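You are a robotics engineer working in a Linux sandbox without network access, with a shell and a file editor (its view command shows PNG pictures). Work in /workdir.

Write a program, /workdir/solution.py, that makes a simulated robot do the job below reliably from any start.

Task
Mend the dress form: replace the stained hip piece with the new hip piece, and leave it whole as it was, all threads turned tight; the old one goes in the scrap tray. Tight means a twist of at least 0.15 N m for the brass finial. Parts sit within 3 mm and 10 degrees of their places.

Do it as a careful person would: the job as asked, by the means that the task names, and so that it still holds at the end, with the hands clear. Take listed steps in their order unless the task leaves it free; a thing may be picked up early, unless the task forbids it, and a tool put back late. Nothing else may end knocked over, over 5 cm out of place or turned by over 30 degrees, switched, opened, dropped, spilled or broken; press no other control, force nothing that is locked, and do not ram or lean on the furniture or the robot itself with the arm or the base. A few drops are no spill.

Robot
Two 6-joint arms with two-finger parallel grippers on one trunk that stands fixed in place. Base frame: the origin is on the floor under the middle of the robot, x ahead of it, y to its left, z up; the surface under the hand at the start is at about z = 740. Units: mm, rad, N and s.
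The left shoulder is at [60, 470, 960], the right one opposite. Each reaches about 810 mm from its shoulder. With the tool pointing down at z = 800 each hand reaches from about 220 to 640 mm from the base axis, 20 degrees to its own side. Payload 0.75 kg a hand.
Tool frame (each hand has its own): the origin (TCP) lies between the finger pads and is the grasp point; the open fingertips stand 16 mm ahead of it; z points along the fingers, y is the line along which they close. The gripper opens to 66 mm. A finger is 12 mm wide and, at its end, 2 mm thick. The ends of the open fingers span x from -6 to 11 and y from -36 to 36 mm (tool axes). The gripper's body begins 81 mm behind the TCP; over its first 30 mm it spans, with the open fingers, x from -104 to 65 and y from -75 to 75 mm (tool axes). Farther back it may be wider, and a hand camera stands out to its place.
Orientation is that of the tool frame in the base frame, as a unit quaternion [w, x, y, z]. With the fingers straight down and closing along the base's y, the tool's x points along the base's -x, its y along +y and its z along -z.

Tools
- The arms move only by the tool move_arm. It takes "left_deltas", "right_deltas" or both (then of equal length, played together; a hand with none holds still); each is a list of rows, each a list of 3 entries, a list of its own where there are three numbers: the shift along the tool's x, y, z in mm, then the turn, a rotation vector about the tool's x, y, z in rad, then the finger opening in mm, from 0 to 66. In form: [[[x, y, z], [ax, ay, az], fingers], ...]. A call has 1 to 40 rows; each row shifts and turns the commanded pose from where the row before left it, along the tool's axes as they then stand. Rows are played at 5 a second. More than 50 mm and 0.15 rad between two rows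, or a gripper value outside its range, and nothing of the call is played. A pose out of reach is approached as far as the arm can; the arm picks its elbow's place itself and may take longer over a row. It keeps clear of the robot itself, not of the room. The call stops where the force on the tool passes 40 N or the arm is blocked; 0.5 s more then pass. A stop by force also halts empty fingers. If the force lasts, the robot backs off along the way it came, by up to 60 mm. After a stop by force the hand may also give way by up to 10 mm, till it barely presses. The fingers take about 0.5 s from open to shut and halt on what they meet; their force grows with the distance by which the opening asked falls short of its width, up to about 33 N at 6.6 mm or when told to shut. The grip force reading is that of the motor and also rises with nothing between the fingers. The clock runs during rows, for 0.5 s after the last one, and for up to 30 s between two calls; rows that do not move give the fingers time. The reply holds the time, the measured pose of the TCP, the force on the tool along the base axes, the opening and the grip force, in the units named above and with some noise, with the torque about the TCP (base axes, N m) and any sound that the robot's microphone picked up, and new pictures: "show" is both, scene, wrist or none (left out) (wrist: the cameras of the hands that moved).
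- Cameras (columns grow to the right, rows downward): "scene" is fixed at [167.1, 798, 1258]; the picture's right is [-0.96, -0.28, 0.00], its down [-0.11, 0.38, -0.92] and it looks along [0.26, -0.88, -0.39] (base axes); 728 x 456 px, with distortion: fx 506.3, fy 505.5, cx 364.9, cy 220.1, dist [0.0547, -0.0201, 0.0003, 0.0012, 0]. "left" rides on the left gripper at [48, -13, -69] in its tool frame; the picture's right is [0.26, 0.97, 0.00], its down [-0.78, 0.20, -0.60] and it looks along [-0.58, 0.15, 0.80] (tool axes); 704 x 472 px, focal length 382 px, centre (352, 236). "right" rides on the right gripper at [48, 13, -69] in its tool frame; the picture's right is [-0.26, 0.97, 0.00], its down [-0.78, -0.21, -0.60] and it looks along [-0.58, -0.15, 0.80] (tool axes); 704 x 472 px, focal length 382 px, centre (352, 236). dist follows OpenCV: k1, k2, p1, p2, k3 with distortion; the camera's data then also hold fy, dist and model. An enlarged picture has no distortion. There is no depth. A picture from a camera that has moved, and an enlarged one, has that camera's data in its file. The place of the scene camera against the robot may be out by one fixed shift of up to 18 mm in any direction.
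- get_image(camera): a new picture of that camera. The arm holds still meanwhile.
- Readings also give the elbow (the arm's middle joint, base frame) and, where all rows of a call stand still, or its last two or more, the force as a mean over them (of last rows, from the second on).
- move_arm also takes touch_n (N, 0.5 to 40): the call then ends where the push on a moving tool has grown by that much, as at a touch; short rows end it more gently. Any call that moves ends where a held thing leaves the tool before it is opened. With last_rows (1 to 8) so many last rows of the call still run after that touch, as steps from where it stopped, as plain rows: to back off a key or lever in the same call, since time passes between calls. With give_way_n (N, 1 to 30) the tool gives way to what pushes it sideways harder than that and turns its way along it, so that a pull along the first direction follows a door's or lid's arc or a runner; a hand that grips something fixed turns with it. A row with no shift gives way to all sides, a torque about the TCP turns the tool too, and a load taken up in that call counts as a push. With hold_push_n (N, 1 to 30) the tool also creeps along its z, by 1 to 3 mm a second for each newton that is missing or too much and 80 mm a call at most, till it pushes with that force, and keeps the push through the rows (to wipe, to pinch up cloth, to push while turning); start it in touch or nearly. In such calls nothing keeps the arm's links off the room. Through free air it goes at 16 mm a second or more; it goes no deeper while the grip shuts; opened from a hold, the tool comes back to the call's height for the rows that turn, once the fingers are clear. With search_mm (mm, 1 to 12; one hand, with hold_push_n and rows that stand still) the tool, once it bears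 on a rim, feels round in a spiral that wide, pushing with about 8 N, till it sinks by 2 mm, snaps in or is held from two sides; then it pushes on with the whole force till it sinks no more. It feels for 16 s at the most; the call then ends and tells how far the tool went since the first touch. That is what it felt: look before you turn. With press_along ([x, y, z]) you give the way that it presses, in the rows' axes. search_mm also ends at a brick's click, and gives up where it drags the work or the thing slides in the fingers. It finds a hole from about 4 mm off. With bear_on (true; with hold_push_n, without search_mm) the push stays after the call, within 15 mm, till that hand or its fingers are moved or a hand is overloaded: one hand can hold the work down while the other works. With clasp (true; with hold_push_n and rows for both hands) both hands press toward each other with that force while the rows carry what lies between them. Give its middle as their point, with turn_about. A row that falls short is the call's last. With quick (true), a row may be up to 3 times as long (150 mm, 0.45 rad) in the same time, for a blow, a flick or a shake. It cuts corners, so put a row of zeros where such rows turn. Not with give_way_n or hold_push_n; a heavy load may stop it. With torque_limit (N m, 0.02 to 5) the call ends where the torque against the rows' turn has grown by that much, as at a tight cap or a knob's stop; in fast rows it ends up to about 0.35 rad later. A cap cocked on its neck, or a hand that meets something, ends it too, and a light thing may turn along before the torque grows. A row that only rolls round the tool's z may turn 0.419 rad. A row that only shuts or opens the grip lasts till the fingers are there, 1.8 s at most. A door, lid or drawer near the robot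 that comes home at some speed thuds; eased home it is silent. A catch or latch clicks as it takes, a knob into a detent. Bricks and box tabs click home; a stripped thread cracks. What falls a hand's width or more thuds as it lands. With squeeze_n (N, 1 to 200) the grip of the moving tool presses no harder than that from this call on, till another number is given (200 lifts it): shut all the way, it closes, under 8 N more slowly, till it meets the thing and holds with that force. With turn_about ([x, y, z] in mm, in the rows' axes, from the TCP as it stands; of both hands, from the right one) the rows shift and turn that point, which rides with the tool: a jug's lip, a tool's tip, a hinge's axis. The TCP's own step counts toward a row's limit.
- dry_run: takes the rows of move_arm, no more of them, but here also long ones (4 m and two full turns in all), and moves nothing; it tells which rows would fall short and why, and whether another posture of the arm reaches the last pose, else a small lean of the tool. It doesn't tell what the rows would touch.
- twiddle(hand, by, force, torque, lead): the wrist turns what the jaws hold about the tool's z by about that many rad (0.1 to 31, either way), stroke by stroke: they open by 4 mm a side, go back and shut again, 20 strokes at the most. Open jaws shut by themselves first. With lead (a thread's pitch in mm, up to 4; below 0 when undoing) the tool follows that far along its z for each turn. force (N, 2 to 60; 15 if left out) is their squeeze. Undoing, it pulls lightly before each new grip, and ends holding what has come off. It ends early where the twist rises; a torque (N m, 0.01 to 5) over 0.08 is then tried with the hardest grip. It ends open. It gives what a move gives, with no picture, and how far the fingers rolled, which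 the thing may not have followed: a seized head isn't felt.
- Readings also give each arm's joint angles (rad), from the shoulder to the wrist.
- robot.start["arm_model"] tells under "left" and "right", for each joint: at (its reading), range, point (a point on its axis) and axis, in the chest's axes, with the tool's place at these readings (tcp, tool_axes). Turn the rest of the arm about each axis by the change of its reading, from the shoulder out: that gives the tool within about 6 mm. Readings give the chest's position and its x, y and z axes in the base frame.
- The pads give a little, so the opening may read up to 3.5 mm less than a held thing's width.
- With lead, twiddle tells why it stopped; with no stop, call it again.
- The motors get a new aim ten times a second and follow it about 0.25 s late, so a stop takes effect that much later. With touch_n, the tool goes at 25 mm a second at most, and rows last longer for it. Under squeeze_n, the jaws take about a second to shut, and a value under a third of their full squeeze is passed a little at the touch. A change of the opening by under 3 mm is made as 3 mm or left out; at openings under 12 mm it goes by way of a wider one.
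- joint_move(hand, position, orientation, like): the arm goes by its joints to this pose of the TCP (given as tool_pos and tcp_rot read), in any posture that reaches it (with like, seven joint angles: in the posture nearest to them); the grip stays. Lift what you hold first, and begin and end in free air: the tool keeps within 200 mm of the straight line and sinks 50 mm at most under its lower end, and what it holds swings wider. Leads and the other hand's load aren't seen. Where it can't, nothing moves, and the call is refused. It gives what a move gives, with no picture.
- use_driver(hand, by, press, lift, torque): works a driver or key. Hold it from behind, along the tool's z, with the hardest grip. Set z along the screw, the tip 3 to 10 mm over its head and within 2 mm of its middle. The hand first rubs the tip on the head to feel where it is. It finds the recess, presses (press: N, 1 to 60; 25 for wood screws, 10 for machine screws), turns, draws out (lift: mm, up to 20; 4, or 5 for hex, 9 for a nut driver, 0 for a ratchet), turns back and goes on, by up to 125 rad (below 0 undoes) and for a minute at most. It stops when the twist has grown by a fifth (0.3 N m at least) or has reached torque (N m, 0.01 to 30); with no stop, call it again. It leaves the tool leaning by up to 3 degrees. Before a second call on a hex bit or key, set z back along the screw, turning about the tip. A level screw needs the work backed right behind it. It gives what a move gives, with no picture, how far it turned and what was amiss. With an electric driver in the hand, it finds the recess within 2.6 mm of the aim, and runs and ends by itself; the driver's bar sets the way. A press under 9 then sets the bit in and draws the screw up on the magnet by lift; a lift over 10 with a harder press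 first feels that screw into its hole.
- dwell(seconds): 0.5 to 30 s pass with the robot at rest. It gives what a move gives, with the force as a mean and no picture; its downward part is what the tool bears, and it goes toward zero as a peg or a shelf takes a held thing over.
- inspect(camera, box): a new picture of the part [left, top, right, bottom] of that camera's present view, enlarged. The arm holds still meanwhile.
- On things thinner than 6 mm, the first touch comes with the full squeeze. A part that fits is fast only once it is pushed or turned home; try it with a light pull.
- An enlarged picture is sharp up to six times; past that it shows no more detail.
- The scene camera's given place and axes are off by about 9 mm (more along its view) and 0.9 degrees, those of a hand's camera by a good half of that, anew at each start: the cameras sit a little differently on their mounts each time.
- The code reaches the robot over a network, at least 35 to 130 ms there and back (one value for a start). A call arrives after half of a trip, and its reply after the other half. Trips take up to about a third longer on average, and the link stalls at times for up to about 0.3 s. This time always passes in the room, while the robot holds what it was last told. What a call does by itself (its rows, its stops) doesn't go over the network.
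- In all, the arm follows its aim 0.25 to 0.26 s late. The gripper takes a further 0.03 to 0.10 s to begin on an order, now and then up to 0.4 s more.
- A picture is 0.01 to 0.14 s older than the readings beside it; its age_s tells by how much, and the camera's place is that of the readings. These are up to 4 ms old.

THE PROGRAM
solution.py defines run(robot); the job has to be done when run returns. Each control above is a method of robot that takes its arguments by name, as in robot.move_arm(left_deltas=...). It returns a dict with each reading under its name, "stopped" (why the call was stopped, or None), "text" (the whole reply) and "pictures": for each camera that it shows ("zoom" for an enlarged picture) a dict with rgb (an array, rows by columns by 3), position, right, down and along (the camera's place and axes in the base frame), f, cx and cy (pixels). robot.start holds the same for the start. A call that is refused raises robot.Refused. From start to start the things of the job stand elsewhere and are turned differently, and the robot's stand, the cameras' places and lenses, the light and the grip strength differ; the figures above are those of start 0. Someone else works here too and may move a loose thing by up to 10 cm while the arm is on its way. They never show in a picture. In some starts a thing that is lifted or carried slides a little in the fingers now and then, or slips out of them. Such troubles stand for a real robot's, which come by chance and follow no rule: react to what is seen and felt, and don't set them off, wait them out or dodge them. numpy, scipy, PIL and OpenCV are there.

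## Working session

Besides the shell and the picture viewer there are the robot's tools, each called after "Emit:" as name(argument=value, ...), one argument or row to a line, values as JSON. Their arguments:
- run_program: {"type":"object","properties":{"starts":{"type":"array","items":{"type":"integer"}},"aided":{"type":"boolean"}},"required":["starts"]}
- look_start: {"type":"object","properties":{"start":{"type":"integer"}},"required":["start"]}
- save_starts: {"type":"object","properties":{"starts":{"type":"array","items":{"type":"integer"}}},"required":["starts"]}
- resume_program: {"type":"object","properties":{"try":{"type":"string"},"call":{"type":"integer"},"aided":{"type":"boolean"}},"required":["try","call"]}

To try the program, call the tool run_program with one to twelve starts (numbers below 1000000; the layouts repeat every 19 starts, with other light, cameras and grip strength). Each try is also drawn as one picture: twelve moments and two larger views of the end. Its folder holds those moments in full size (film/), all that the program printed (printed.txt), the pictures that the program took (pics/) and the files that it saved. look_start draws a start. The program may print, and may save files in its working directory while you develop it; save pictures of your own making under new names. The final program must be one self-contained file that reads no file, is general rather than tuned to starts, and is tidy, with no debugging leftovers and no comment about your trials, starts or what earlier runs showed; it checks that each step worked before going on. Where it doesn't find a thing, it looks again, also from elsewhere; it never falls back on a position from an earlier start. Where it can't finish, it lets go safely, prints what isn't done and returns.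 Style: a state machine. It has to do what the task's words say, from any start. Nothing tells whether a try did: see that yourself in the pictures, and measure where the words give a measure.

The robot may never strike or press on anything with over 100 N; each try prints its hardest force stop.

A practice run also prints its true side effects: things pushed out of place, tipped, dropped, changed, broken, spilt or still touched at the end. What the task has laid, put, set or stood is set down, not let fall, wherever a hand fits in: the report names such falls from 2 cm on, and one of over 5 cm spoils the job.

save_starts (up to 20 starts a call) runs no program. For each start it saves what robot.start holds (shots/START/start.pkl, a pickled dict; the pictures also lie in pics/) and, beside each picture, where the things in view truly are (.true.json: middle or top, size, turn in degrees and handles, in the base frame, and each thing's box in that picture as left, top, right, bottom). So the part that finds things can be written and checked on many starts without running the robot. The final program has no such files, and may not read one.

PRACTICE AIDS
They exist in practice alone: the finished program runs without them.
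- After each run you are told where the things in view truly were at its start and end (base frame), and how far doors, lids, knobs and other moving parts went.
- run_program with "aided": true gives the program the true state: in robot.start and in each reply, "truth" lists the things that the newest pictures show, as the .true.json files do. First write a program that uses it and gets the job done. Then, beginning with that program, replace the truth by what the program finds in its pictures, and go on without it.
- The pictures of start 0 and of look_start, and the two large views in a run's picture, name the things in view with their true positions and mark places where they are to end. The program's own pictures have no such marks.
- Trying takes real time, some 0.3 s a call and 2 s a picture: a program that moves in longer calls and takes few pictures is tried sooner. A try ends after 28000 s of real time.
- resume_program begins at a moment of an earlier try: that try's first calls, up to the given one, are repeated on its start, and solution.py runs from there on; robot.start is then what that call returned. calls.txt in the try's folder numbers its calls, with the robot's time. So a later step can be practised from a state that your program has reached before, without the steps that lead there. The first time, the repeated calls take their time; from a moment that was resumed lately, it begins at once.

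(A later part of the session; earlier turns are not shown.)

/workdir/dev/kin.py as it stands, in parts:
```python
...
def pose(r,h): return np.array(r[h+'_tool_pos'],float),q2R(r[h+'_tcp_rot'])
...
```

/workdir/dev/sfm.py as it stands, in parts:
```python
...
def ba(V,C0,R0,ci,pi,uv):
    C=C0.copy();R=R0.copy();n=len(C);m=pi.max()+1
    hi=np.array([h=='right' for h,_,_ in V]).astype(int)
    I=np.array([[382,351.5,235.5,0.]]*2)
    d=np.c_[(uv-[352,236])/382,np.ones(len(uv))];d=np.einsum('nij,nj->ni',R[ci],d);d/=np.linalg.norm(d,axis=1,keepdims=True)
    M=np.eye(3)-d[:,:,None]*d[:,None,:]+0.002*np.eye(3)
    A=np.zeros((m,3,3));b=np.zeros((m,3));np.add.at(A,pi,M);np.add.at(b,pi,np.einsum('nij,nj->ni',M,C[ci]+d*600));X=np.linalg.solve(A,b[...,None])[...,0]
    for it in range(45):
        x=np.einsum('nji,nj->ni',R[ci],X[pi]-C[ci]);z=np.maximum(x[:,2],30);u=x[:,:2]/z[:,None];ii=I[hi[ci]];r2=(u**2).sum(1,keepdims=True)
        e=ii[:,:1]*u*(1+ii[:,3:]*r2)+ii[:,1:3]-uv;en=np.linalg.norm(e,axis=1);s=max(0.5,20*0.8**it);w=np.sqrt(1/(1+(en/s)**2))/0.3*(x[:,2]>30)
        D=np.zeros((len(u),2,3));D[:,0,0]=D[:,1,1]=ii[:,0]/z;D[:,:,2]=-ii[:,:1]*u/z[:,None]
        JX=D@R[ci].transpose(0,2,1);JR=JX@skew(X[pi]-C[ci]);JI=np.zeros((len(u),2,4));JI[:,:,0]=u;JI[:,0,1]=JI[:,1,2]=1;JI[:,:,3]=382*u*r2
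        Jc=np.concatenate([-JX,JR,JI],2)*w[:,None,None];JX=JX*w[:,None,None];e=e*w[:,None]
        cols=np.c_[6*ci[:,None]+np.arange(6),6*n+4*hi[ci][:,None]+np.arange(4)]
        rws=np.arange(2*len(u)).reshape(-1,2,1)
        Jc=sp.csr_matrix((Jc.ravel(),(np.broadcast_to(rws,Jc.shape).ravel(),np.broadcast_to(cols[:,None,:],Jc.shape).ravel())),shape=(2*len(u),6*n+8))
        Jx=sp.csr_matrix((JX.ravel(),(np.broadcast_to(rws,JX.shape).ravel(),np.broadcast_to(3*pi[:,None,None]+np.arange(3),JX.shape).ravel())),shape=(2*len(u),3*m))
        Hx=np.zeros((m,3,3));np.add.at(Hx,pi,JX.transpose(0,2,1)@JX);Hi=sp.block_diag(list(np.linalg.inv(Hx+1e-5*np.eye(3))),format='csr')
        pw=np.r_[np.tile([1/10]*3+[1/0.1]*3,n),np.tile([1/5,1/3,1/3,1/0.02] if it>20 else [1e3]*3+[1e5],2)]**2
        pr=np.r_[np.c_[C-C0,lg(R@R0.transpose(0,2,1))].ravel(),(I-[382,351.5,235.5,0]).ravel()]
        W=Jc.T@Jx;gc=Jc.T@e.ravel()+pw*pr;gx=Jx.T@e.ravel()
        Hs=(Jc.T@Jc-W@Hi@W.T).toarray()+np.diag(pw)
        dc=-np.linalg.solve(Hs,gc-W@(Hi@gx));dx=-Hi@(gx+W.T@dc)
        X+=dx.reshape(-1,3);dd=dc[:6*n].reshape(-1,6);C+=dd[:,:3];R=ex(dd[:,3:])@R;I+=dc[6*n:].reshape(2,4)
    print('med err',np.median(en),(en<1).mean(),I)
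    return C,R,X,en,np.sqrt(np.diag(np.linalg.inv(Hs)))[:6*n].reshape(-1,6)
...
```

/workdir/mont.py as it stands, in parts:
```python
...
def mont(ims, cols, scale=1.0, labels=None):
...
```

```bash
cd /workdir; mkdir -p src; cat > src/a_head.py <<'E'
"""Mends the dress form: swaps the stained hip piece for the new one.

The arms first calibrate themselves from their own pictures. Parts are then
found by fitting their shapes to those pictures, and a state machine takes the
form apart and builds it up again, checking every step.

Units: mm, rad, N, s; angles named azimuth, dip and roll are in degrees.
"""
import cv2
import numpy as np
from scipy import ndimage, sparse
from scipy.spatial.transform import Rotation

HANDS = ("left", "right")
UP = np.array([0.0, 0.0, 1.0])
TABLE_Z = 740.0


# ---------------------------------------------------------------- geometry

def rot_z(a):
    c, s = np.cos(a), np.sin(a)
    return np.array([[c, -s, 0.0], [s, c, 0.0], [0.0, 0.0, 1.0]])


def rot_y(a):
    c, s = np.cos(a), np.sin(a)
    return np.array([[c, 0.0, s], [0.0, 1.0, 0.0], [-s, 0.0, c]])


def rot_exp(v):
    return Rotation.from_rotvec(v).as_matrix()


def rot_log(R):
    return Rotation.from_matrix(R).as_rotvec()


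def unit(v):
    return v / np.maximum(np.linalg.norm(v, axis=-1, keepdims=True), 1e-9)


def wrap(a, period=2 * np.pi):
    return (a + period / 2) % period - period / 2


def nearest_rotation(M):
    U, _, Vt = np.linalg.svd(np.asarray(M, float))
    return U @ Vt


def cross_matrices(v):
    return np.cross(np.eye(3), v[..., None, :])


def aim(azimuth, dip, roll=0.0):
    """Tool axes that point to an azimuth and dip; with no roll the camera is below."""
    return rot_z(np.radians(azimuth)) @ rot_y(np.radians(90 + dip)) @ rot_z(np.radians(roll))


def heading(v):
    return np.degrees(np.arctan2(v[1], v[0]))


class Pose:
    """A rigid transform: place p and axes R (as columns)."""

    def __init__(self, p=(0.0, 0.0, 0.0), R=np.eye(3)):
        self.p, self.R = np.array(p, float), np.array(R, float)

    def __matmul__(self, other):
        return Pose(self.p + self.R @ other.p, self.R @ other.R)

    def __call__(self, points):
        return np.asarray(points, float) @ self.R.T + self.p

    def inv(self):
        return Pose(-self.R.T @ self.p, self.R.T)

    def shifted(self, d):
        return Pose(self.p + d, self.R)

    def raised(self, dz):
        return self.shifted(dz * UP)

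    def nudged(self, d):
        """Shifted by d[:3] and turned on the spot by d[3:], both in the outer axes."""
        return Pose(self.p + d[:3], rot_exp(d[3:]) @ self.R)

    def to(self, other):
        """The nudge that leads to the other pose."""
        return np.r_[other.p - self.p, rot_log(other.R @ self.R.T)]

    def tilt(self):
        return np.degrees(np.arccos(np.clip(self.R[2, 2], -1, 1)))

    def yaw(self):
        return np.arctan2(self.R[1, 0] - self.R[0, 1], self.R[0, 0] + self.R[1, 1])


# -------------------------------------------------------------- kinematics

UPPER_ARM, ELBOW_OFFSET, FOREARM, HAND_LENGTH = 300.0, 59.55, 300.0, 199.75
JOINT_LOW = np.array([-3.054, -1.815, 0.035, -3.054, -1.833, -3.054])
JOINT_HIGH = np.array([3.054, 1.222, 3.107, 3.054, 2.199, 3.054])

# How an arm differs from its drawing, with the spread to be expected: joint zeros,
# camera shift, camera turn, shoulder shift, shoulder lean, link lengths.
FAULT_SPREAD = np.r_[[0.035] * 6, [6.0] * 3, [0.009] * 3, [1.2] * 3, [0.002] * 2, [0.6] * 2]


class Chain:
    """One arm's kinematics, as its motors read it and as it truly is."""

    def __init__(self, hand, start):
        self.side = side = 1.0 if hand == "left" else -1.0
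        self.shoulder = np.add(start["arm_model"][hand]["point"][1], np.round(start["chest position"]))
        self.signs = np.array([-side, 1, 1, -side, 1, -side])
        self.mount = Pose([47.8, -12.6 * side, -69.35], nearest_rotation(np.transpose(
            [[0.2560 * side, 0.9667, 0.0], [-0.7763, 0.2056 * side, -0.5960], [-0.5762, 0.1526 * side, 0.8030]])))
        self.faults = np.zeros(len(FAULT_SPREAD))

    def links(self, q, stretch=(0.0, 0.0)):
        """Elbow, wrist and tool pose at the joint angles q."""
        upper = rot_z(q[0]) @ rot_y(q[1])
        fore = upper @ rot_y(q[2])
        elbow = self.shoulder + upper @ [ELBOW_OFFSET, 0, UPPER_ARM + stretch[0]]
        wrist = elbow + (FOREARM + stretch[1]) * fore[:, 2]
        R = fore @ rot_z(q[3]) @ rot_y(q[4]) @ rot_z(q[5])
        return elbow, wrist, Pose(wrist + HAND_LENGTH * R[:, 2], R)

    def read_pose(self, q):
        return self.links(q)[2]

    def read_joints(self, pose, like=None):
        """Joint angles at which the motors read this pose; None out of reach."""
        w = pose.p - HAND_LENGTH * pose.R[:, 2] - self.shoulder
        upper, kink = np.hypot(ELBOW_OFFSET, UPPER_ARM), np.arctan2(ELBOW_OFFSET, UPPER_ARM)
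        c = (w @ w - upper ** 2 - FOREARM ** 2) / (2 * upper * FOREARM)
        if abs(c) > 1:
            return None
        bend = np.arccos(c)
        q0 = np.arctan2(w[1], w[0])
        q1 = (np.arctan2(np.hypot(w[0], w[1]), w[2]) - kink
              - np.arctan2(FOREARM * np.sin(bend), upper + FOREARM * c))
        M = (rot_z(q0) @ rot_y(q1 + bend + kink)).T @ pose.R
        q = np.array([q0, q1, bend + kink, np.arctan2(M[1, 2], M[0, 2]),
                      np.arccos(np.clip(M[2, 2], -1, 1)), np.arctan2(M[2, 1], -M[2, 0])])
        flipped = np.r_[q[:3], wrap(q[3] + np.pi), -q[4], wrap(q[5] + np.pi)]
        if like is not None and np.abs(flipped - like).sum() < np.abs(q - like).sum():
            return flipped
        return q

    def true_pose(self, q, faults=None):
        f = self.faults if faults is None else faults
        tool = self.links(q + f[:6], f[17:19])[2]
        lean = rot_exp([f[15], f[16], 0.0])
        return Pose(self.shoulder + f[12:15] + lean @ (tool.p - self.shoulder), lean @ tool.R)

    def camera_mount(self, faults=None):
        f = self.faults if faults is None else faults
        return self.mount.nudged(f[6:12])

    def camera_pose(self, q, faults=None):
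        return self.true_pose(q, faults) @ self.camera_mount(faults)

    def joints_for(self, pose, like=None):
        """Joint readings at which the tool truly has this pose; None out of reach."""
        f = self.faults
        lean = rot_exp([f[15], f[16], 0.0]).T
        goal = Pose(self.shoulder + lean @ (pose.p - self.shoulder - f[12:15]), lean @ pose.R)
        q = self.read_joints(goal, like)
        if q is not None:
            q = self.read_joints(goal.shifted(goal.p - self.links(q, f[17:19])[2].p), like)
        return None if q is None else q - f[:6]
E
cat > src/b_calib.py <<'E'


# ------------------------------------------------- pictures and calibration

class View:
    """One picture of a hand's camera, with the joint readings that belong to it."""

    def __init__(self, chain, picture, q, opening):
        self.chain, self.q, self.opening = chain, q, opening
        self.rgb = np.ascontiguousarray(picture["rgb"], np.uint8)
        self.f = float(picture["f"])
        self.centre = np.array([picture["cx"], picture["cy"]], float) - 0.5
        self.size = np.array(self.rgb.shape[1::-1])
        self.update()

    def update(self):
        self.tool = self.chain.true_pose(self.q)
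        self.camera = self.tool @ self.chain.camera_mount()

    def project(self, points):
        x = (np.asarray(points, float) - self.camera.p) @ self.camera.R
        return self.f * x[..., :2] / np.maximum(x[..., 2:], 1.0) + self.centre

    def depth(self, points):
        return (np.asarray(points, float) - self.camera.p) @ self.camera.R[:, 2]

    def rays(self, uv):
        x = (np.asarray(uv, float) - self.centre) / self.f
        return unit(np.concatenate([x, np.ones_like(x[..., :1])], -1) @ self.camera.R.T)

    def on_level(self, uv, z):
        """Where the rays of these pixels meet the level z."""
        d = self.rays(uv)
        return self.camera.p + d * (z - self.camera.p[2]) / np.minimum(d[..., 2:], -1e-3)

    def shows(self, uv, margin=0):
        return ((uv >= margin) & (uv <= self.size - 1 - margin)).all(-1)


class Calibration:
    """Bundle adjustment that finds the faults of both arms from the still surroundings."""

    PIXEL_NOISE = 0.35
    POSE_NOISE = np.array([0.15] * 3 + [0.0003] * 3)

    def __init__(self, chains):
        self.chains, self.views, self.features = list(chains), [], []
        self.sift = cv2.SIFT_create(1800, contrastThreshold=0.015, enable_precise_upscale=True)
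        self.candidates = {}
        self.points = np.zeros((0, 3))
        self.covariance = None

    def add(self, view):
        grey = cv2.cvtColor(view.rgb, cv2.COLOR_RGB2GRAY)
        keys, descriptors = self.sift.detectAndCompute(grey, (~view.finger_mask).astype(np.uint8))
        if len(keys) < 30:
            return
        descriptors = np.sqrt(descriptors / np.maximum(descriptors.sum(1, keepdims=True), 1e-6))
        for i, (_, earlier) in enumerate(self.features):
            alike = earlier @ descriptors.T
            best = alike.argmax(1)
            gaps = np.sqrt(np.maximum(2 - 2 * np.partition(alike, -2, axis=1)[:, -2:], 1e-9))
            ratio = gaps[:, 1] / gaps[:, 0]
            own = np.flatnonzero((ratio < 0.85) & (alike.argmax(0)[best] == np.arange(len(best))))
            self.candidates[i, len(self.views)] = own, best[own], ratio[own]
        self.views.append(view)
        self.features.append((np.array([k.pt for k in keys]), descriptors))

    def solve(self):
        """Returns the number of picture points that each arm's faults rest on."""
        if self.covariance is None:
            self._adjust(*self._tracks(rough=True), widest=30.0, steps=22)
        return self._adjust(*self._tracks(rough=False), widest=2.0, steps=9)

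    def doubt(self, chain, q):
        """Standard deviation of the tool's place at q, in mm."""
        n, k = len(FAULT_SPREAD), self.chains.index(chain)
        slope = self._slopes(chain.true_pose, chain, q)[:3]
        return np.sqrt(np.trace(slope @ self.covariance[k * n:k * n + n, k * n:k * n + n] @ slope.T))

    @staticmethod
    def _slopes(pose_of, chain, q):
        here = pose_of(q)
        return np.transpose([here.to(pose_of(q, chain.faults + step)) * 1e3
                             for step in np.diag(FAULT_SPREAD) * 1e-3])

    def _pair(self, i, j, rough):
        """The matches of two views that agree with their geometry."""
        a, b, ratio = self.candidates[i, j]
        first, second = self.views[i], self.views[j]
        uv_a, uv_b = self.features[i][0][a], self.features[j][0][b]
        ray_a, ray_b = first.rays(uv_a), second.rays(uv_b)
        base = unit(second.camera.p - first.camera.p)
        miss = np.abs((unit(np.cross(base, ray_a)) * ray_b).sum(1))
        if not rough:
            keep = (miss < 2.0 / first.f) & (ray_a @ base > ray_b @ base - 0.01)
            return (a[keep], b[keep]) if keep.sum() >= 8 else ((), ())
        keep = (miss < 0.2) & (ratio < 0.75)
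        if keep.sum() < 15:
            return (), ()
        lens = np.array([[first.f, 0, first.centre[0]], [0, first.f, first.centre[1]], [0, 0, 1]])
        _, fits = cv2.findEssentialMat(uv_a[keep], uv_b[keep], lens, cv2.USAC_ACCURATE, 0.999, 1.0)
        if fits is None or np.count_nonzero(fits) < 15:
            return (), ()
        return a[keep][fits.ravel() > 0], b[keep][fits.ravel() > 0]

    def _tracks(self, rough):
        """Sightings of points seen more than once: view number, point number, pixel."""
        counts = [len(uv) for uv, _ in self.features]
        first = np.r_[0, np.cumsum(counts)]
        links = np.array([(first[i] + a, first[j] + b) for i, j in self.candidates
                          for a, b in zip(*self._pair(i, j, rough))], int).reshape(-1, 2)
        graph = sparse.coo_matrix((np.ones(len(links)), links.T), shape=(first[-1],) * 2)
        label = sparse.csgraph.connected_components(graph, directed=False)[1]
        view = np.repeat(np.arange(len(counts)), counts)
        length = np.bincount(label)
        distinct = np.bincount(np.unique(label * len(counts) + view) // len(counts))
        keep = ((length > 1) & (length == distinct))[label]
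        pixels = np.concatenate([uv for uv, _ in self.features])
        return view[keep], np.unique(label[keep], return_inverse=True)[1], pixels[keep]

    def _triangulate(self, view, point, uv):
        rays = np.zeros((len(uv), 3))
        for i, v in enumerate(self.views):
            rays[view == i] = v.rays(uv[view == i])
        eyes = np.array([v.camera.p for v in self.views])[view]
        across = 1.0005 * np.eye(3) - rays[:, :, None] * rays[:, None, :]
        A, b = np.zeros((point.max() + 1, 3, 3)), np.zeros((point.max() + 1, 3, 1))
        np.add.at(A, point, across)
        np.add.at(b, point, across @ (eyes + 600 * rays)[..., None])
        return np.linalg.solve(A, b)[..., 0]

    def _adjust(self, view, point, uv, widest, steps):
        if len(view) < 50:
            return [0] * len(self.chains)
        views, n = self.views, len(FAULT_SPREAD)
        shared = n * len(self.chains)
        X = self._triangulate(view, point, uv)
        state = np.r_[np.concatenate([c.faults / FAULT_SPREAD for c in self.chains]), np.zeros(6 * len(views))]
        f, centre = views[0].f, views[0].centre

        def spread_out(blocks, index, count):
            width = blocks.shape[2]
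            return sparse.bsr_matrix((blocks, index, np.arange(len(index) + 1)),
                                     shape=(2 * len(index), width * count)).tocsr()

        for step in range(steps):
            lever = np.c_[np.zeros((6 * len(views), shared)), np.diag(np.tile(self.POSE_NOISE, len(views)))]
            for i, v in enumerate(views):
                k = n * self.chains.index(v.chain)
                lever[6 * i:6 * i + 6, k:k + n] = self._slopes(v.chain.camera_pose, v.chain, v.q)
            cameras = [v.camera.nudged(d * self.POSE_NOISE) for v, d in zip(views, state[shared:].reshape(-1, 6))]
            R = np.array([c.R for c in cameras])[view]
            sight = X[point] - np.array([c.p for c in cameras])[view]
            x = np.einsum("nji,nj->ni", R, sight)
            z = np.maximum(x[:, 2:], 40.0)
            error = f * x[:, :2] / z + centre - uv
            miss = np.linalg.norm(error, axis=1)
            weight = (x[:, 2] > 40) / np.hypot(1, miss / max(0.6, widest * 0.75 ** step)) / self.PIXEL_NOISE
            lens = np.concatenate([np.tile(np.eye(2), (len(x), 1, 1)), -(x[:, :2] / z)[..., None]], 2)
            by_point = (f * weight[:, None] / z)[..., None] * lens @ R.transpose(0, 2, 1)
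            by_camera = np.concatenate([-by_point, by_point @ cross_matrices(sight)], 2)
            Jc, Jx = spread_out(by_camera, view, len(views)), spread_out(by_point, point, len(X))
            Hx = np.tile(1e-5 * np.eye(3), (len(X), 1, 1))
            np.add.at(Hx, point, by_point.transpose(0, 2, 1) @ by_point)
            Hx_inv = sparse.bsr_matrix((np.linalg.inv(Hx), np.arange(len(X)), np.arange(len(X) + 1))).tocsr()
            e, W = (error * weight[:, None]).ravel(), Jc.T @ Jx
            H = lever.T @ (Jc.T @ Jc - W @ Hx_inv @ W.T).toarray() @ lever + np.eye(len(state))
            change = -np.linalg.solve(H, lever.T @ (Jc.T @ e - W @ (Hx_inv @ (Jx.T @ e))) + state)
            X -= (Hx_inv @ (Jx.T @ e + W.T @ (lever @ change))).reshape(-1, 3)
            state += change
            for k, chain in enumerate(self.chains):
                chain.faults = state[k * n:k * n + n] * FAULT_SPREAD
            for v in views:
                v.update()
        good = miss < 1.0
        self.covariance = np.linalg.inv(H)[:shared, :shared]
        self.points = X[np.bincount(point[good], minlength=len(X)) >= 3]
        owner = np.array([self.chains.index(v.chain) for v in views])[view]
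        return [int(np.count_nonzero(good & (owner == k))) for k in range(len(self.chains))]
E
cat > dev/lib.py <<'E'
import glob,os
import numpy as np
np.set_printoptions(precision=2,suppress=True,linewidth=180)
for _f in sorted(glob.glob('/workdir/src/*.py')):
    exec(compile(open(_f).read(),_f,'exec'),globals())
E
cat > dev/t_cal.py <<'E'
import sys; sys.path.insert(0,'/workdir/dev')
from lib import *
import pickle,time
S,L=pickle.load(open('runs/003_start0/log.pkl','rb'))
def mkview(ch,h,r):
    pic=r['pictures'][h];R=nearest_rotation(np.transpose([pic['right'],pic['down'],pic['along']]))@ch.mount.R.T
    q=ch.read_joints(Pose(r[h+'_tool_pos'],R),np.array(r[h+'_joint angles'])[[0,1,3,4,5,6]]*ch.signs)
    v=View(ch,pic,q,66);v.finger_mask=cv2.dilate(cv2.morphologyEx((v.rgb.max(2)<70).astype(np.uint8),cv2.MORPH_OPEN,np.ones((25,25))),np.ones((9,9)))>0
    return v
def cal(rs):
    ch={h:Chain(h,S) for h in HANDS};c=Calibration(ch.values())
    t=time.time()
    for r in rs: c.add(mkview(ch[r['hand']],r['hand'],r))
    n=c.solve();n2=c.solve();print(len(rs),n,n2,round(time.time()-t,1))
    for h in HANDS: f=ch[h].faults;print('  ',np.degrees(f[:6]),f[6:9],np.degrees(f[9:12]),f[12:15],np.degrees(f[15:17]),f[17:])
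    return ch,c
ref,c=cal(L[1::2])
X=c.points;t=X[(abs(X[:,2]-740)<6)&(X[:,0]<800)&(abs(X[:,1])<500)];print(len(t),np.percentile(t[:,2],[25,50,75]),np.linalg.lstsq(np.c_[t[:,:2]-[400,0],np.ones(len(t))],t[:,2])[0]*[1000,1000,1])
pickle.dump({h:ref[h].faults for h in HANDS},open('dev/faults0.pkl','wb'))
rng=np.random.default_rng(0)
for n in (6,6,8,8,12,12):
    ch,c=cal([L[i] for i in np.r_[rng.choice(np.arange(1,61),n,False),rng.choice(np.arange(63,123),n,False)]])
    for h,az in (('left',-45),('right',50)):
        for dip in (20,80):
            q=ref[h].joints_for(Pose([420,30*ref[h].side,970],aim(az,dip)));d=ref[h].true_pose(q).to(ch[h].true_pose(q));print('      ',h,d[:3],np.degrees(d[3:]),round(c.doubt(ch[h],q),2))
E
python3 dev/t_cal.py
```

```text
62 [8598, 7219] [8613, 7220] 19.3
   [-0.98 -0.28 -0.1   3.22  0.62  0.33] [-1.92 -4.05  9.41] [0.02 0.17 0.05] [-0.67 -2.09 -0.42] [0.2 0.1] [-0.56 -0.08]
   [ 0.29  0.   -0.32 -0.88  1.04  2.12] [-3.68 -0.29 -3.31] [ 0.24 -0.44  0.14] [0.11 2.51 0.37] [-0.15 -0.11] [-0.39 -0.32]
18 [740.45 742.97 744.41] [  2.54   5.55 740.97]
12 [1487, 1241] [1485, 1234] 2.5
   [-1.09 -0.17 -0.2   3.23  0.62  0.37] [-1.81 -3.43  9.63] [0.04 0.2  0.05] [-0.13 -1.05 -0.69] [0.12 0.08] [-0.13  0.52]
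   [ 0.19  0.05 -0.27 -0.93  1.01  2.08] [-3.79 -0.11 -2.88] [ 0.21 -0.48  0.13] [0.03 1.15 0.68] [-0.02 -0.08] [-0.25  0.22]
       left [ 0.36 -0.48  0.11] [-0.04 -0.04 -0.12] 1.87
       left [ 0.54 -0.56  0.29] [-0.06 -0.03 -0.14] 1.9
       right [ 0.74 -1.78 -0.08] [-0.02  0.05 -0.05] 1.89
       right [ 1.14 -1.68  0.42] [ 0.03  0.04 -0.06] 1.84
12 [791, 745] [792, 744] 2.1
   [-1.07 -0.12 -0.17  3.24  0.61  0.3 ] [-1.8  -4.15 10.1 ] [0.04 0.18 0.05] [-0.02 -0.9  -0.01] [0.17 0.07] [0.19 0.6 ]
   [ 0.24  0.11 -0.46 -0.87  1.08  2.17] [-3.17 -0.25 -3.95] [ 0.23 -0.46  0.14] [0.02 0.9  0.01] [-0.17 -0.07] [-0.29  0.16]
       left [ 0.59 -0.24 -0.06] [ 0.05  0.04 -0.09] 1.88
       left [ 0.94 -0.43  0.2 ] [ 0.05  0.01 -0.06] 1.91
       right [ 0.95 -1.04 -0.9 ] [ 0.07  0.04 -0.06] 1.84
       right [ 0.78 -1.19 -0.96] [-0.02  0.07 -0.09] 1.86
16 [1747, 1042] [1752, 1042] 3.2
   [-1.02 -0.25 -0.13  3.23  0.62  0.33] [-1.81 -4.01  9.7 ] [0.03 0.17 0.05] [-0.06 -1.41 -0.59] [0.19 0.11] [0.24 0.47]
   [ 0.2   0.07 -0.33 -0.89  1.01  2.1 ] [-3.27 -0.08 -2.96] [ 0.26 -0.43  0.13] [0.02 1.45 0.59] [-0.1  -0.12] [0.1  0.03]
       left [ 0.78 -0.2   0.11] [-0.    0.02 -0.04] 1.8
       left [ 1.07 -0.43  0.3 ] [-0.    0.01 -0.03] 1.83
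       right [ 0.84 -1.26  0.14] [-0.04  0.03 -0.07] 1.81
       right [ 1.13 -1.03  0.4 ] [ 0.02 -0.   -0.07] 1.82
16 [2209, 876] [2216, 877] 3.0
   [-0.99 -0.26 -0.13  3.21  0.62  0.32] [-1.72 -4.19  9.9 ] [0.02 0.17 0.05] [-0.13 -1.53 -0.65] [0.19 0.13] [-0.1   0.63]
   [ 0.25  0.12 -0.28 -0.88  0.95  2.1 ] [-3.76 -0.39 -2.8 ] [ 0.26 -0.43  0.13] [0.02 1.61 0.65] [-0.09 -0.13] [0.02 0.12]
       left [ 0.96 -0.16 -0.41] [-0.02  0.04 -0.  ] 1.79
       left [ 1.14 -0.37 -0.06] [-0.01  0.04  0.  ] 1.82
       right [ 0.31 -0.95 -0.77] [-0.14  0.11 -0.02] 1.83
       right [ 0.77 -0.45 -0.15] [-0.    0.02 -0.01] 1.81
24 [2858, 2164] [2855, 2165] 5.0
   [-1.03 -0.22 -0.16  3.22  0.6   0.35] [-1.76 -3.96  9.9 ] [0.04 0.17 0.05] [-0.11 -1.55 -0.34] [0.19 0.1 ] [-0.01 -0.1 ]
   [ 0.28  0.03 -0.35 -0.87  1.08  2.14] [-3.58 -0.31 -3.42] [ 0.23 -0.44  0.14] [-0.09  1.52  0.32] [-0.14 -0.1 ] [0.23 0.19]
       left [ 0.42 -0.13  0.44] [ 0.02  0.   -0.06] 1.69
       left [ 0.59 -0.24  0.33] [-0.02 -0.02 -0.07] 1.71
       right [ 0.4  -0.46  0.27] [ 0.05  0.   -0.02] 1.69
       right [ 0.44 -0.37  0.3 ] [-0.02  0.04 -0.03] 1.69
24 [2884, 2182] [2879, 2182] 5.1
   [-1.01 -0.26 -0.16  3.22  0.62  0.32] [-1.69 -4.02  9.6 ] [0.03 0.18 0.05] [-0.13 -1.33 -0.47] [0.22 0.06] [-0.24  0.36]
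   [ 0.23  0.05 -0.37 -0.89  1.05  2.09] [-3.47 -0.3  -3.24] [ 0.24 -0.5   0.13] [0.02 1.41 0.46] [-0.16 -0.06] [0.19 0.18]
       left [0.74 0.02 0.23] [-0.01 -0.05 -0.02] 1.69
       left [ 0.84 -0.06  0.38] [-0.   -0.06 -0.01] 1.71
       right [ 0.9  -0.82 -0.07] [-0.01  0.01 -0.04] 1.69
       right [ 1.05 -0.72  0.04] [-0.02  0.04 -0.03] 1.7
```

```bash
cd /workdir
cat > dev/rig0.py <<'E'
from lib import *
import pickle
class Rig0:
    def __init__(s,robot,faults=None):
        s.robot=robot;s.ch={h:Chain(h,robot.start) for h in HANDS};s.q={};s.log=[];s.note(robot.start)
        s.cmd={h:s.q[h]-[0,.005,.005,0,.002,0] for h in HANDS};s.op={h:66 for h in HANDS};s.views=[]
        if faults:
            for h in HANDS: s.ch[h].faults=faults[h]
    def note(s,r):
        s.r=r
        for h in HANDS:
            w,x,y,z=r[h+'_tcp_rot'];R=Rotation.from_quat([x,y,z,w]).as_matrix();ch=s.ch[h]
            pic=r['pictures'].get(h)
            if pic: R=nearest_rotation(np.transpose([pic['right'],pic['down'],pic['along']]))@ch.mount.R.T
            qj=np.array(r[h+'_joint angles'])[[0,1,3,4,5,6]]*ch.signs
            q=ch.read_joints(Pose(r[h+'_tool_pos'],R),qj);s.q[h]=qj if q is None else q
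        return r
    def rows(s,h,qs):
        out=[];ch=s.ch[h]
        for q1 in qs:
            q0=s.cmd[h];n=1
            while True:
                P=[ch.read_pose(q0+(q1-q0)*i/n) for i in range(n+1)];D=[a.inv()@b for a,b in zip(P,P[1:])]
                if all(np.linalg.norm(d.p)<35 and np.linalg.norm(rot_log(d.R))<0.13 for d in D) and np.abs(q1-q0).max()/n<0.2: break
                n+=1
            out+=[[d.p.tolist(),rot_log(d.R).tolist(),s.op[h]] for d in D];s.cmd[h]=np.array(q1)
        return out
    def play(s,h,qs,**k):
        rr=s.rows(h,qs)
        while rr: s.note(s.robot.move_arm(**{h+'_deltas':rr[:40]},show='none',**k));rr=rr[40:]
        if s.r['stopped'] or any('reach' in k for k in s.r): print('!!',s.r['stopped'],[(k,s.r[k]) for k in s.r if 'reach' in k])
        return s.r
    def tool(s,h): return s.ch[h].true_pose(s.q[h])
    def look(s,h,tag=''):
        r=s.note(s.robot.get_image(camera=h));v=View(s.ch[h],r['pictures'][h],s.q[h],r[h+'_opening']);v.tag=tag;v.hand=h;v.truth=r.get('truth');s.views.append(v);return v
    def zoom(s,h,box,tag=''):
        r=s.robot.inspect(camera=h,box=[int(b) for b in box]);v=View(s.ch[h],r['pictures']['zoom'],s.q[h],s.r[h+'_opening']);v.tag=tag;v.hand=h;v.truth=r.get('truth');s.views.append(v);return v
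    def save(s):
        pickle.dump(dict(views=s.views,log=s.log,ch=s.ch),open('log.pkl','wb'))
E
sed -i 's/^for _f in sorted/__name__="lib"\nfor _f in sorted/' dev/lib.py
cat > solution.py <<'E'
import sys; sys.path.insert(0,'/workdir/dev')
from rig0 import *
def run(robot):
    g=Rig0(robot,pickle.load(open('/workdir/dev/faults0.pkl','rb')))
    rng=np.random.default_rng(0)
    def jm(h,P):
        q=g.ch[h].read_joints(P);qq=np.insert(q*g.ch[h].signs,2,0)
        x,y,z,w=Rotation.from_matrix(P.R).as_quat()
        g.note(robot.joint_move(hand=h,position=P.p.tolist(),orientation=[w,x,y,z],like=qq.tolist()));g.cmd[h]=q
    jm('right',Pose([300,-450,1100],aim(0,70)));jm('left',Pose([300,450,1100],aim(0,70)))
    for h in HANDS:
        ch=g.ch[h];n=0
        while n<30:
            P=Pose([rng.uniform(280,520),ch.side*rng.uniform(-60,450),rng.uniform(1080,1130)],aim(-ch.side*rng.uniform(0,90),rng.uniform(10,90),rng.uniform(-20,20)))
            q=ch.read_joints(P)
            if q is None or (q<JOINT_LOW+.15).any() or (q>JOINT_HIGH-.15).any() or q[4]<.4 or abs(q[3])>1.6 or q[2]<.4: continue
            n+=1;g.play(h,[q]);g.log.append((h,'arrive',g.cmd[h].copy(),g.q[h].copy(),g.r))
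            for sg in (1,-1):
                g.play(h,[q+sg*0.03,q+sg*0.03,q+sg*.02,q+sg*.01,q+sg*.005,q]);g.log.append((h,sg,g.cmd[h].copy(),g.q[h].copy(),g.r))
            g.play(h,[q+a*(-1)**i*1e-3 for i,a in enumerate((16,14,12,10,8,6,4,0)) for _ in (0,1)]);g.log.append((h,'dither',g.cmd[h].copy(),g.q[h].copy(),g.r))
        jm(h,Pose([300,450*ch.side,1100],aim(0,70)))
    # look at the left hand with the right camera
    g.play('right',[g.ch['right'].joints_for(Pose([300,-60,1130],aim(80,37)))]*2)
    for az in (0,-90,-180):
        g.play('left',[g.ch['left'].joints_for(Pose([350,200,1060],aim(az,90)))]*2);g.log.append(('hand',len(g.views),g.tool('left')));g.look('right')
    g.save()
E
```

```text
(no output)
```

Emit:
run_program(
  starts=[0],
)

```text
start 0: the program crashed; ended at 616 s after 247 calls; force stops 0; side effects: none; picture: runs/005_start0/film.png
truly, at the start (base frame, mm): dress form stand middle [465.0, 86.0, 851.0], turned -110.0 degrees; new hip piece middle [253.0, 279.0, 783.0], turned -70.0 degrees; bust piece middle [463.0, 86.0, 894.0], turned -110.0 degrees; oak neck ring middle [465.0, 86.0, 943.0], turned -110.0 degrees; brass finial middle [465.0, 86.0, 964.0], turned -110.0 degrees; stained hip piece middle [465.0, 86.0, 819.0], turned -110.0 degrees; form scrap top [357.0, -320.0, 744.0], turned -91.0 degrees; spare part board middle [293.0, 277.0, 746.0], turned -68.0 degrees; scrap tray middle [357.0, -320.0, 757.0], turned -91.0 degrees
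truly, at the end (base frame, mm): dress form stand middle [465.0, 86.0, 851.0], turned -110.0 degrees; new hip piece middle [253.0, 279.0, 783.0], turned -70.0 degrees; bust piece middle [463.0, 86.0, 894.0], turned -110.0 degrees; oak neck ring middle [465.0, 86.0, 943.0], turned -110.0 degrees; brass finial middle [465.0, 86.0, 964.0], turned -110.0 degrees; stained hip piece middle [465.0, 86.0, 819.0], turned -110.0 degrees; form scrap top [357.0, -320.0, 744.0], turned -91.0 degrees; spare part board middle [293.0, 277.0, 746.0], turned -68.0 degrees; dress form leaflet middle [669.0, 122.0, 873.0], turned -92.0 degrees
Traceback (most recent call last):
  File "solution.py", line 25, in run
    g.play('left',[g.ch['left'].joints_for(Pose([350,200,1060],aim(az,90)))]*2);g.log.append(('hand',len(g.views),g.tool('left')));g.look('right')
                                                                                                                                   ~~~~~~^^^^^^^^^
  File "/workdir/dev/rig0.py", line 35, in look
    r=s.note(s.robot.get_image(camera=h));v=View(s.ch[h],r['pictures'][h],s.q[h],r[h+'_opening']);v.tag=tag;v.hand=h;v.truth=r.get('truth');s.views.append(v);return v
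  File "/workdir/dev/rig0.py", line 12, in note
    w,x,y,z=r[h+'_tcp_rot'];R=Rotation.from_quat([x,y,z,w]).as_matrix();ch=s.ch[h]
            ~^^^^^^^^^^^^^^
KeyError: 'left_tcp_rot'
```

```bash
cd /workdir; cat > dev/t_sag.py <<'E'
import sys; sys.path.insert(0,'/workdir/dev')
from lib import *
import pickle, kin
sys.path.insert(0,'/workdir'); from mont import mont
D=pickle.load(open(sys.argv[1]+'/log.pkl','rb'))
def gr(h,q):
    p,R,P,A,Rs=kin.chain(h,q)
    ms=[(0.8,2,(P[1]+P[2])/2),(0.5,3,P[2]+100*Rs[2][:,2]),(0.4,4,P[2]+260*Rs[2][:,2]),(0.1,5,P[3]+50*R[:,2]),(0.8,6,p-110*R[:,2]-10*R[:,0])]
    return np.array([sum(A[j]@np.cross(c-P[j],[0,0,-9.81e-3*m]) for m,k,c in ms if k>j) for j in range(6)])
for h in HANDS:
    L=[l for l in D['log'] if l[0]==h];E=np.array([l[3]-l[2] for l in L]).reshape(-1,4,6)*1e3;Q=[l[2] for l in L[::4]];G=np.array([gr(h,q) for q in Q])
    mid=(E[:,1]+E[:,2])/2;half=(E[:,1]-E[:,2])/2
    print(h,'mid',mid.mean(0),mid.std(0),'half',half.mean(0),half.std(0),'dither-mid',(E[:,3]-mid).mean(0),(E[:,3]-mid).std(0))
    for j in range(1,6):
        A=np.c_[G[:,j],np.ones(len(G))];x=np.linalg.lstsq(A,mid[:,j])[0];x2=np.linalg.lstsq(A*[[1,1]]*np.c_[np.sign(G[:,j]),np.ones(len(G))],half[:,j])[0];print(j,'G',G[:,j].min().round(2),G[:,j].max().round(2),x,(mid[:,j]-A@x).std().round(2),'half',x2)
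    print(mid[:10].T)
ims=[]
for l in D['log']:
    if l[0]=='hand':
        v=D['views'][l[1]];im=v.rgb[...,::-1].copy();im=(255*(im/255.)**0.6).astype(np.uint8)
        for z in (-81,-111,-200):
            cv2.polylines(im,[v.project(l[2]([[65,75,z],[65,-75,z],[-104,-75,z],[-104,75,z]])).astype(np.int32)],True,(0,255,0))
        for p in v.project(l[2]([[0,33,16],[0,-33,16],[0,0,0]])): cv2.circle(im,tuple(p.astype(int)),2,(0,0,255))
        ims.append(im)
cv2.imwrite('v/a.jpg',mont(ims,3,0.9))
E
python3 dev/t_sag.py runs/005_start0
```

```text
Traceback (most recent call last):
  File "/workdir/dev/t_sag.py", line 5, in <module>
    D=pickle.load(open(sys.argv[1]+'/log.pkl','rb'))
                  ~~~~^^^^^^^^^^^^^^^^^^^^^^^^^^^^^
FileNotFoundError: [Errno 2] No such file or directory: 'runs/005_start0/log.pkl'
```

View /workdir/v/a.jpg

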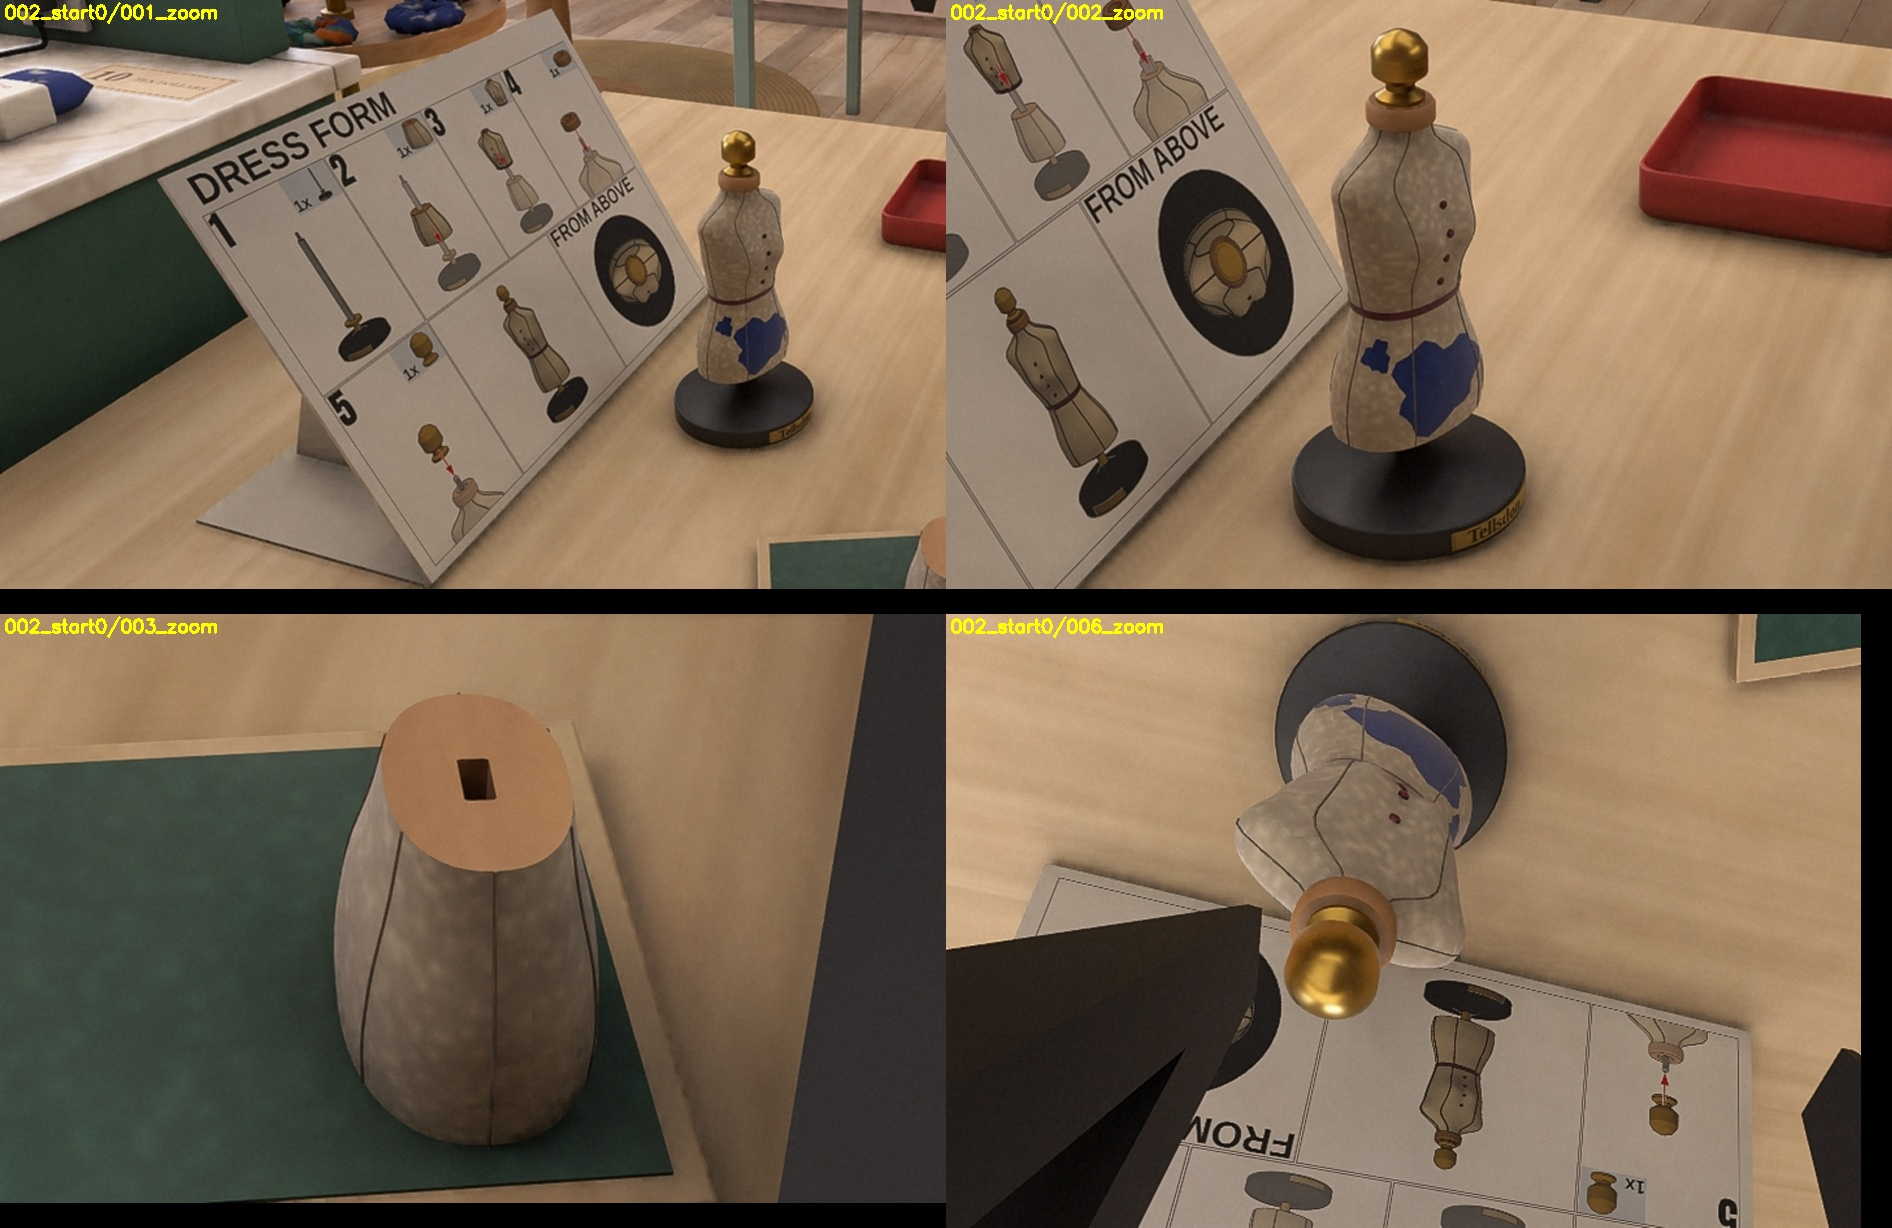

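```bash
cd /workdir; rm v/a.jpg; python3 - <<'E'
s=open('dev/rig0.py').read()
s=s.replace("r=s.note(s.robot.get_image(camera=h));","r=s.note(s.robot.move_arm(**{h+'_deltas':[[[0,0,0],[0,0,0],s.op[h]]]},show='wrist'));")
open('dev/rig0.py','w').write(s)
s=open('solution.py').read()
s=s.replace("    # look at","    g.save()\n    # look at").replace('n<30','n<20')
open('solution.py','w').write(s)
E
```

```text
(no output)
```

Emit:
run_program(
  starts=[0],
  aided=true,
)

```text
start 0: the program ran to its end; ended at 417 s after 171 calls; force stops 0; side effects: none; picture: runs/006_start0/film.png
truly, at the start (base frame, mm): dress form stand middle [465.0, 86.0, 851.0], turned -110.0 degrees; new hip piece middle [253.0, 279.0, 783.0], turned -70.0 degrees; bust piece middle [463.0, 86.0, 894.0], turned -110.0 degrees; oak neck ring middle [465.0, 86.0, 943.0], turned -110.0 degrees; brass finial middle [465.0, 86.0, 964.0], turned -110.0 degrees; stained hip piece middle [465.0, 86.0, 819.0], turned -110.0 degrees; form scrap top [357.0, -320.0, 744.0], turned -91.0 degrees; spare part board middle [293.0, 277.0, 746.0], turned -68.0 degrees; scrap tray middle [357.0, -320.0, 757.0], turned -91.0 degrees
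truly, at the end (base frame, mm): dress form stand middle [465.0, 86.0, 851.0], turned -110.0 degrees; new hip piece middle [253.0, 279.0, 783.0], turned -70.0 degrees; bust piece middle [463.0, 86.0, 894.0], turned -110.0 degrees; oak neck ring middle [465.0, 86.0, 943.0], turned -110.0 degrees; brass finial middle [465.0, 86.0, 964.0], turned -110.0 degrees; stained hip piece middle [465.0, 86.0, 819.0], turned -110.0 degrees; form scrap top [357.0, -320.0, 744.0], turned -91.0 degrees; spare part board middle [293.0, 277.0, 746.0], turned -68.0 degrees; dress form leaflet middle [669.0, 122.0, 873.0], turned -92.0 degrees
```

```bash
cd /workdir; python3 dev/t_sag.py runs/006_start0
```

```text
left mid [ 0.65 13.77 13.26 -0.53 -0.46  2.43] [1.59 4.55 3.85 3.82 3.06 3.55] half [5.92 9.33 6.91 2.53 2.46 3.92] [1.17 2.76 2.92 1.69 2.52 2.41] dither-mid [ 0.19  0.25 -0.08  1.81  1.77 -1.17] [1.34 3.06 4.07 4.04 3.52 3.3 ]
1 G 1.88 8.96 [1.88 3.53] 2.15 half [0.87 4.61]
2 G 3.98 4.82 [  6.45 -15.04] 3.54 half [ 2.49 -4.03]
3 G -0.28 0.71 [ 7.64 -1.75] 3.18 half [-0.2   2.58]
4 G -0.2 0.65 [ 4.02 -1.5 ] 2.96 half [7.3  0.41]
5 G -0.02 0.02 [-53.58   2.44] 3.51 half [10.8   3.83]
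[[ 0.97  0.76 -2.5  -0.1   0.29 -0.55  0.28 -0.11  3.14 -0.04]
 [17.69 16.36 12.42 16.75 15.05 10.31 15.06  8.08 18.62  6.52]
 [13.67  6.51 14.04 11.57 14.76 10.72 14.56  9.81 10.71 14.18]
 [-3.63  0.22 -1.18  2.93 -1.05  2.03  1.26  0.15 -4.45 -2.  ]
 [ 0.1   4.21 -0.58  0.74  0.84 -0.05 -2.95 -0.21  7.07 -1.12]
 [-0.52  0.88 -4.24  0.51  1.98  2.06  2.97  1.21  6.57 -0.37]]
right mid [-0.84 13.92 11.35 -1.45  1.32 -0.82] [1.1  4.94 1.97 3.58 2.09 1.93] half [4.88 9.8  6.76 2.62 1.61 4.53] [1.36 2.8  4.02 2.   1.78 2.28] dither-mid [-0.6  -0.38  1.37  2.01  0.43  0.15] [1.74 2.27 7.86 3.47 5.82 3.89]
1 G 2.37 9.3 [2.3  0.48] 2.08 half [1.25 2.49]
2 G 4.04 4.68 [-1.21 16.67] 1.95 half [  6.35 -21.09]
3 G -0.67 0.45 [9.96 0.59] 1.81 half [0.72 2.41]
4 G -0.08 0.54 [ 8.82 -0.77] 1.42 half [0.71 1.43]
5 G -0.02 0.02 [-33.04  -0.78] 1.91 half [190.25   2.88]
[[-0.46 -0.25 -1.24 -0.18  1.01  0.04 -1.17 -2.18 -2.65  0.87]
 [16.81  8.2   6.16 17.64 16.9  16.96  9.51 18.09 10.47 17.18]
 [11.14  9.22 10.64 12.58  9.8  13.47  9.86 10.71 14.2  13.56]
 [-0.3  -6.29 -4.81 -5.11 -2.57 -2.37 -6.3   2.7   3.66 -2.06]
 [ 0.51 -0.72  3.81 -0.19 -0.96  2.35  1.18  4.24  1.62  2.78]
 [-1.45  1.63 -1.23 -1.3  -1.18 -0.1  -1.79 -2.75 -0.55  3.91]]
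```

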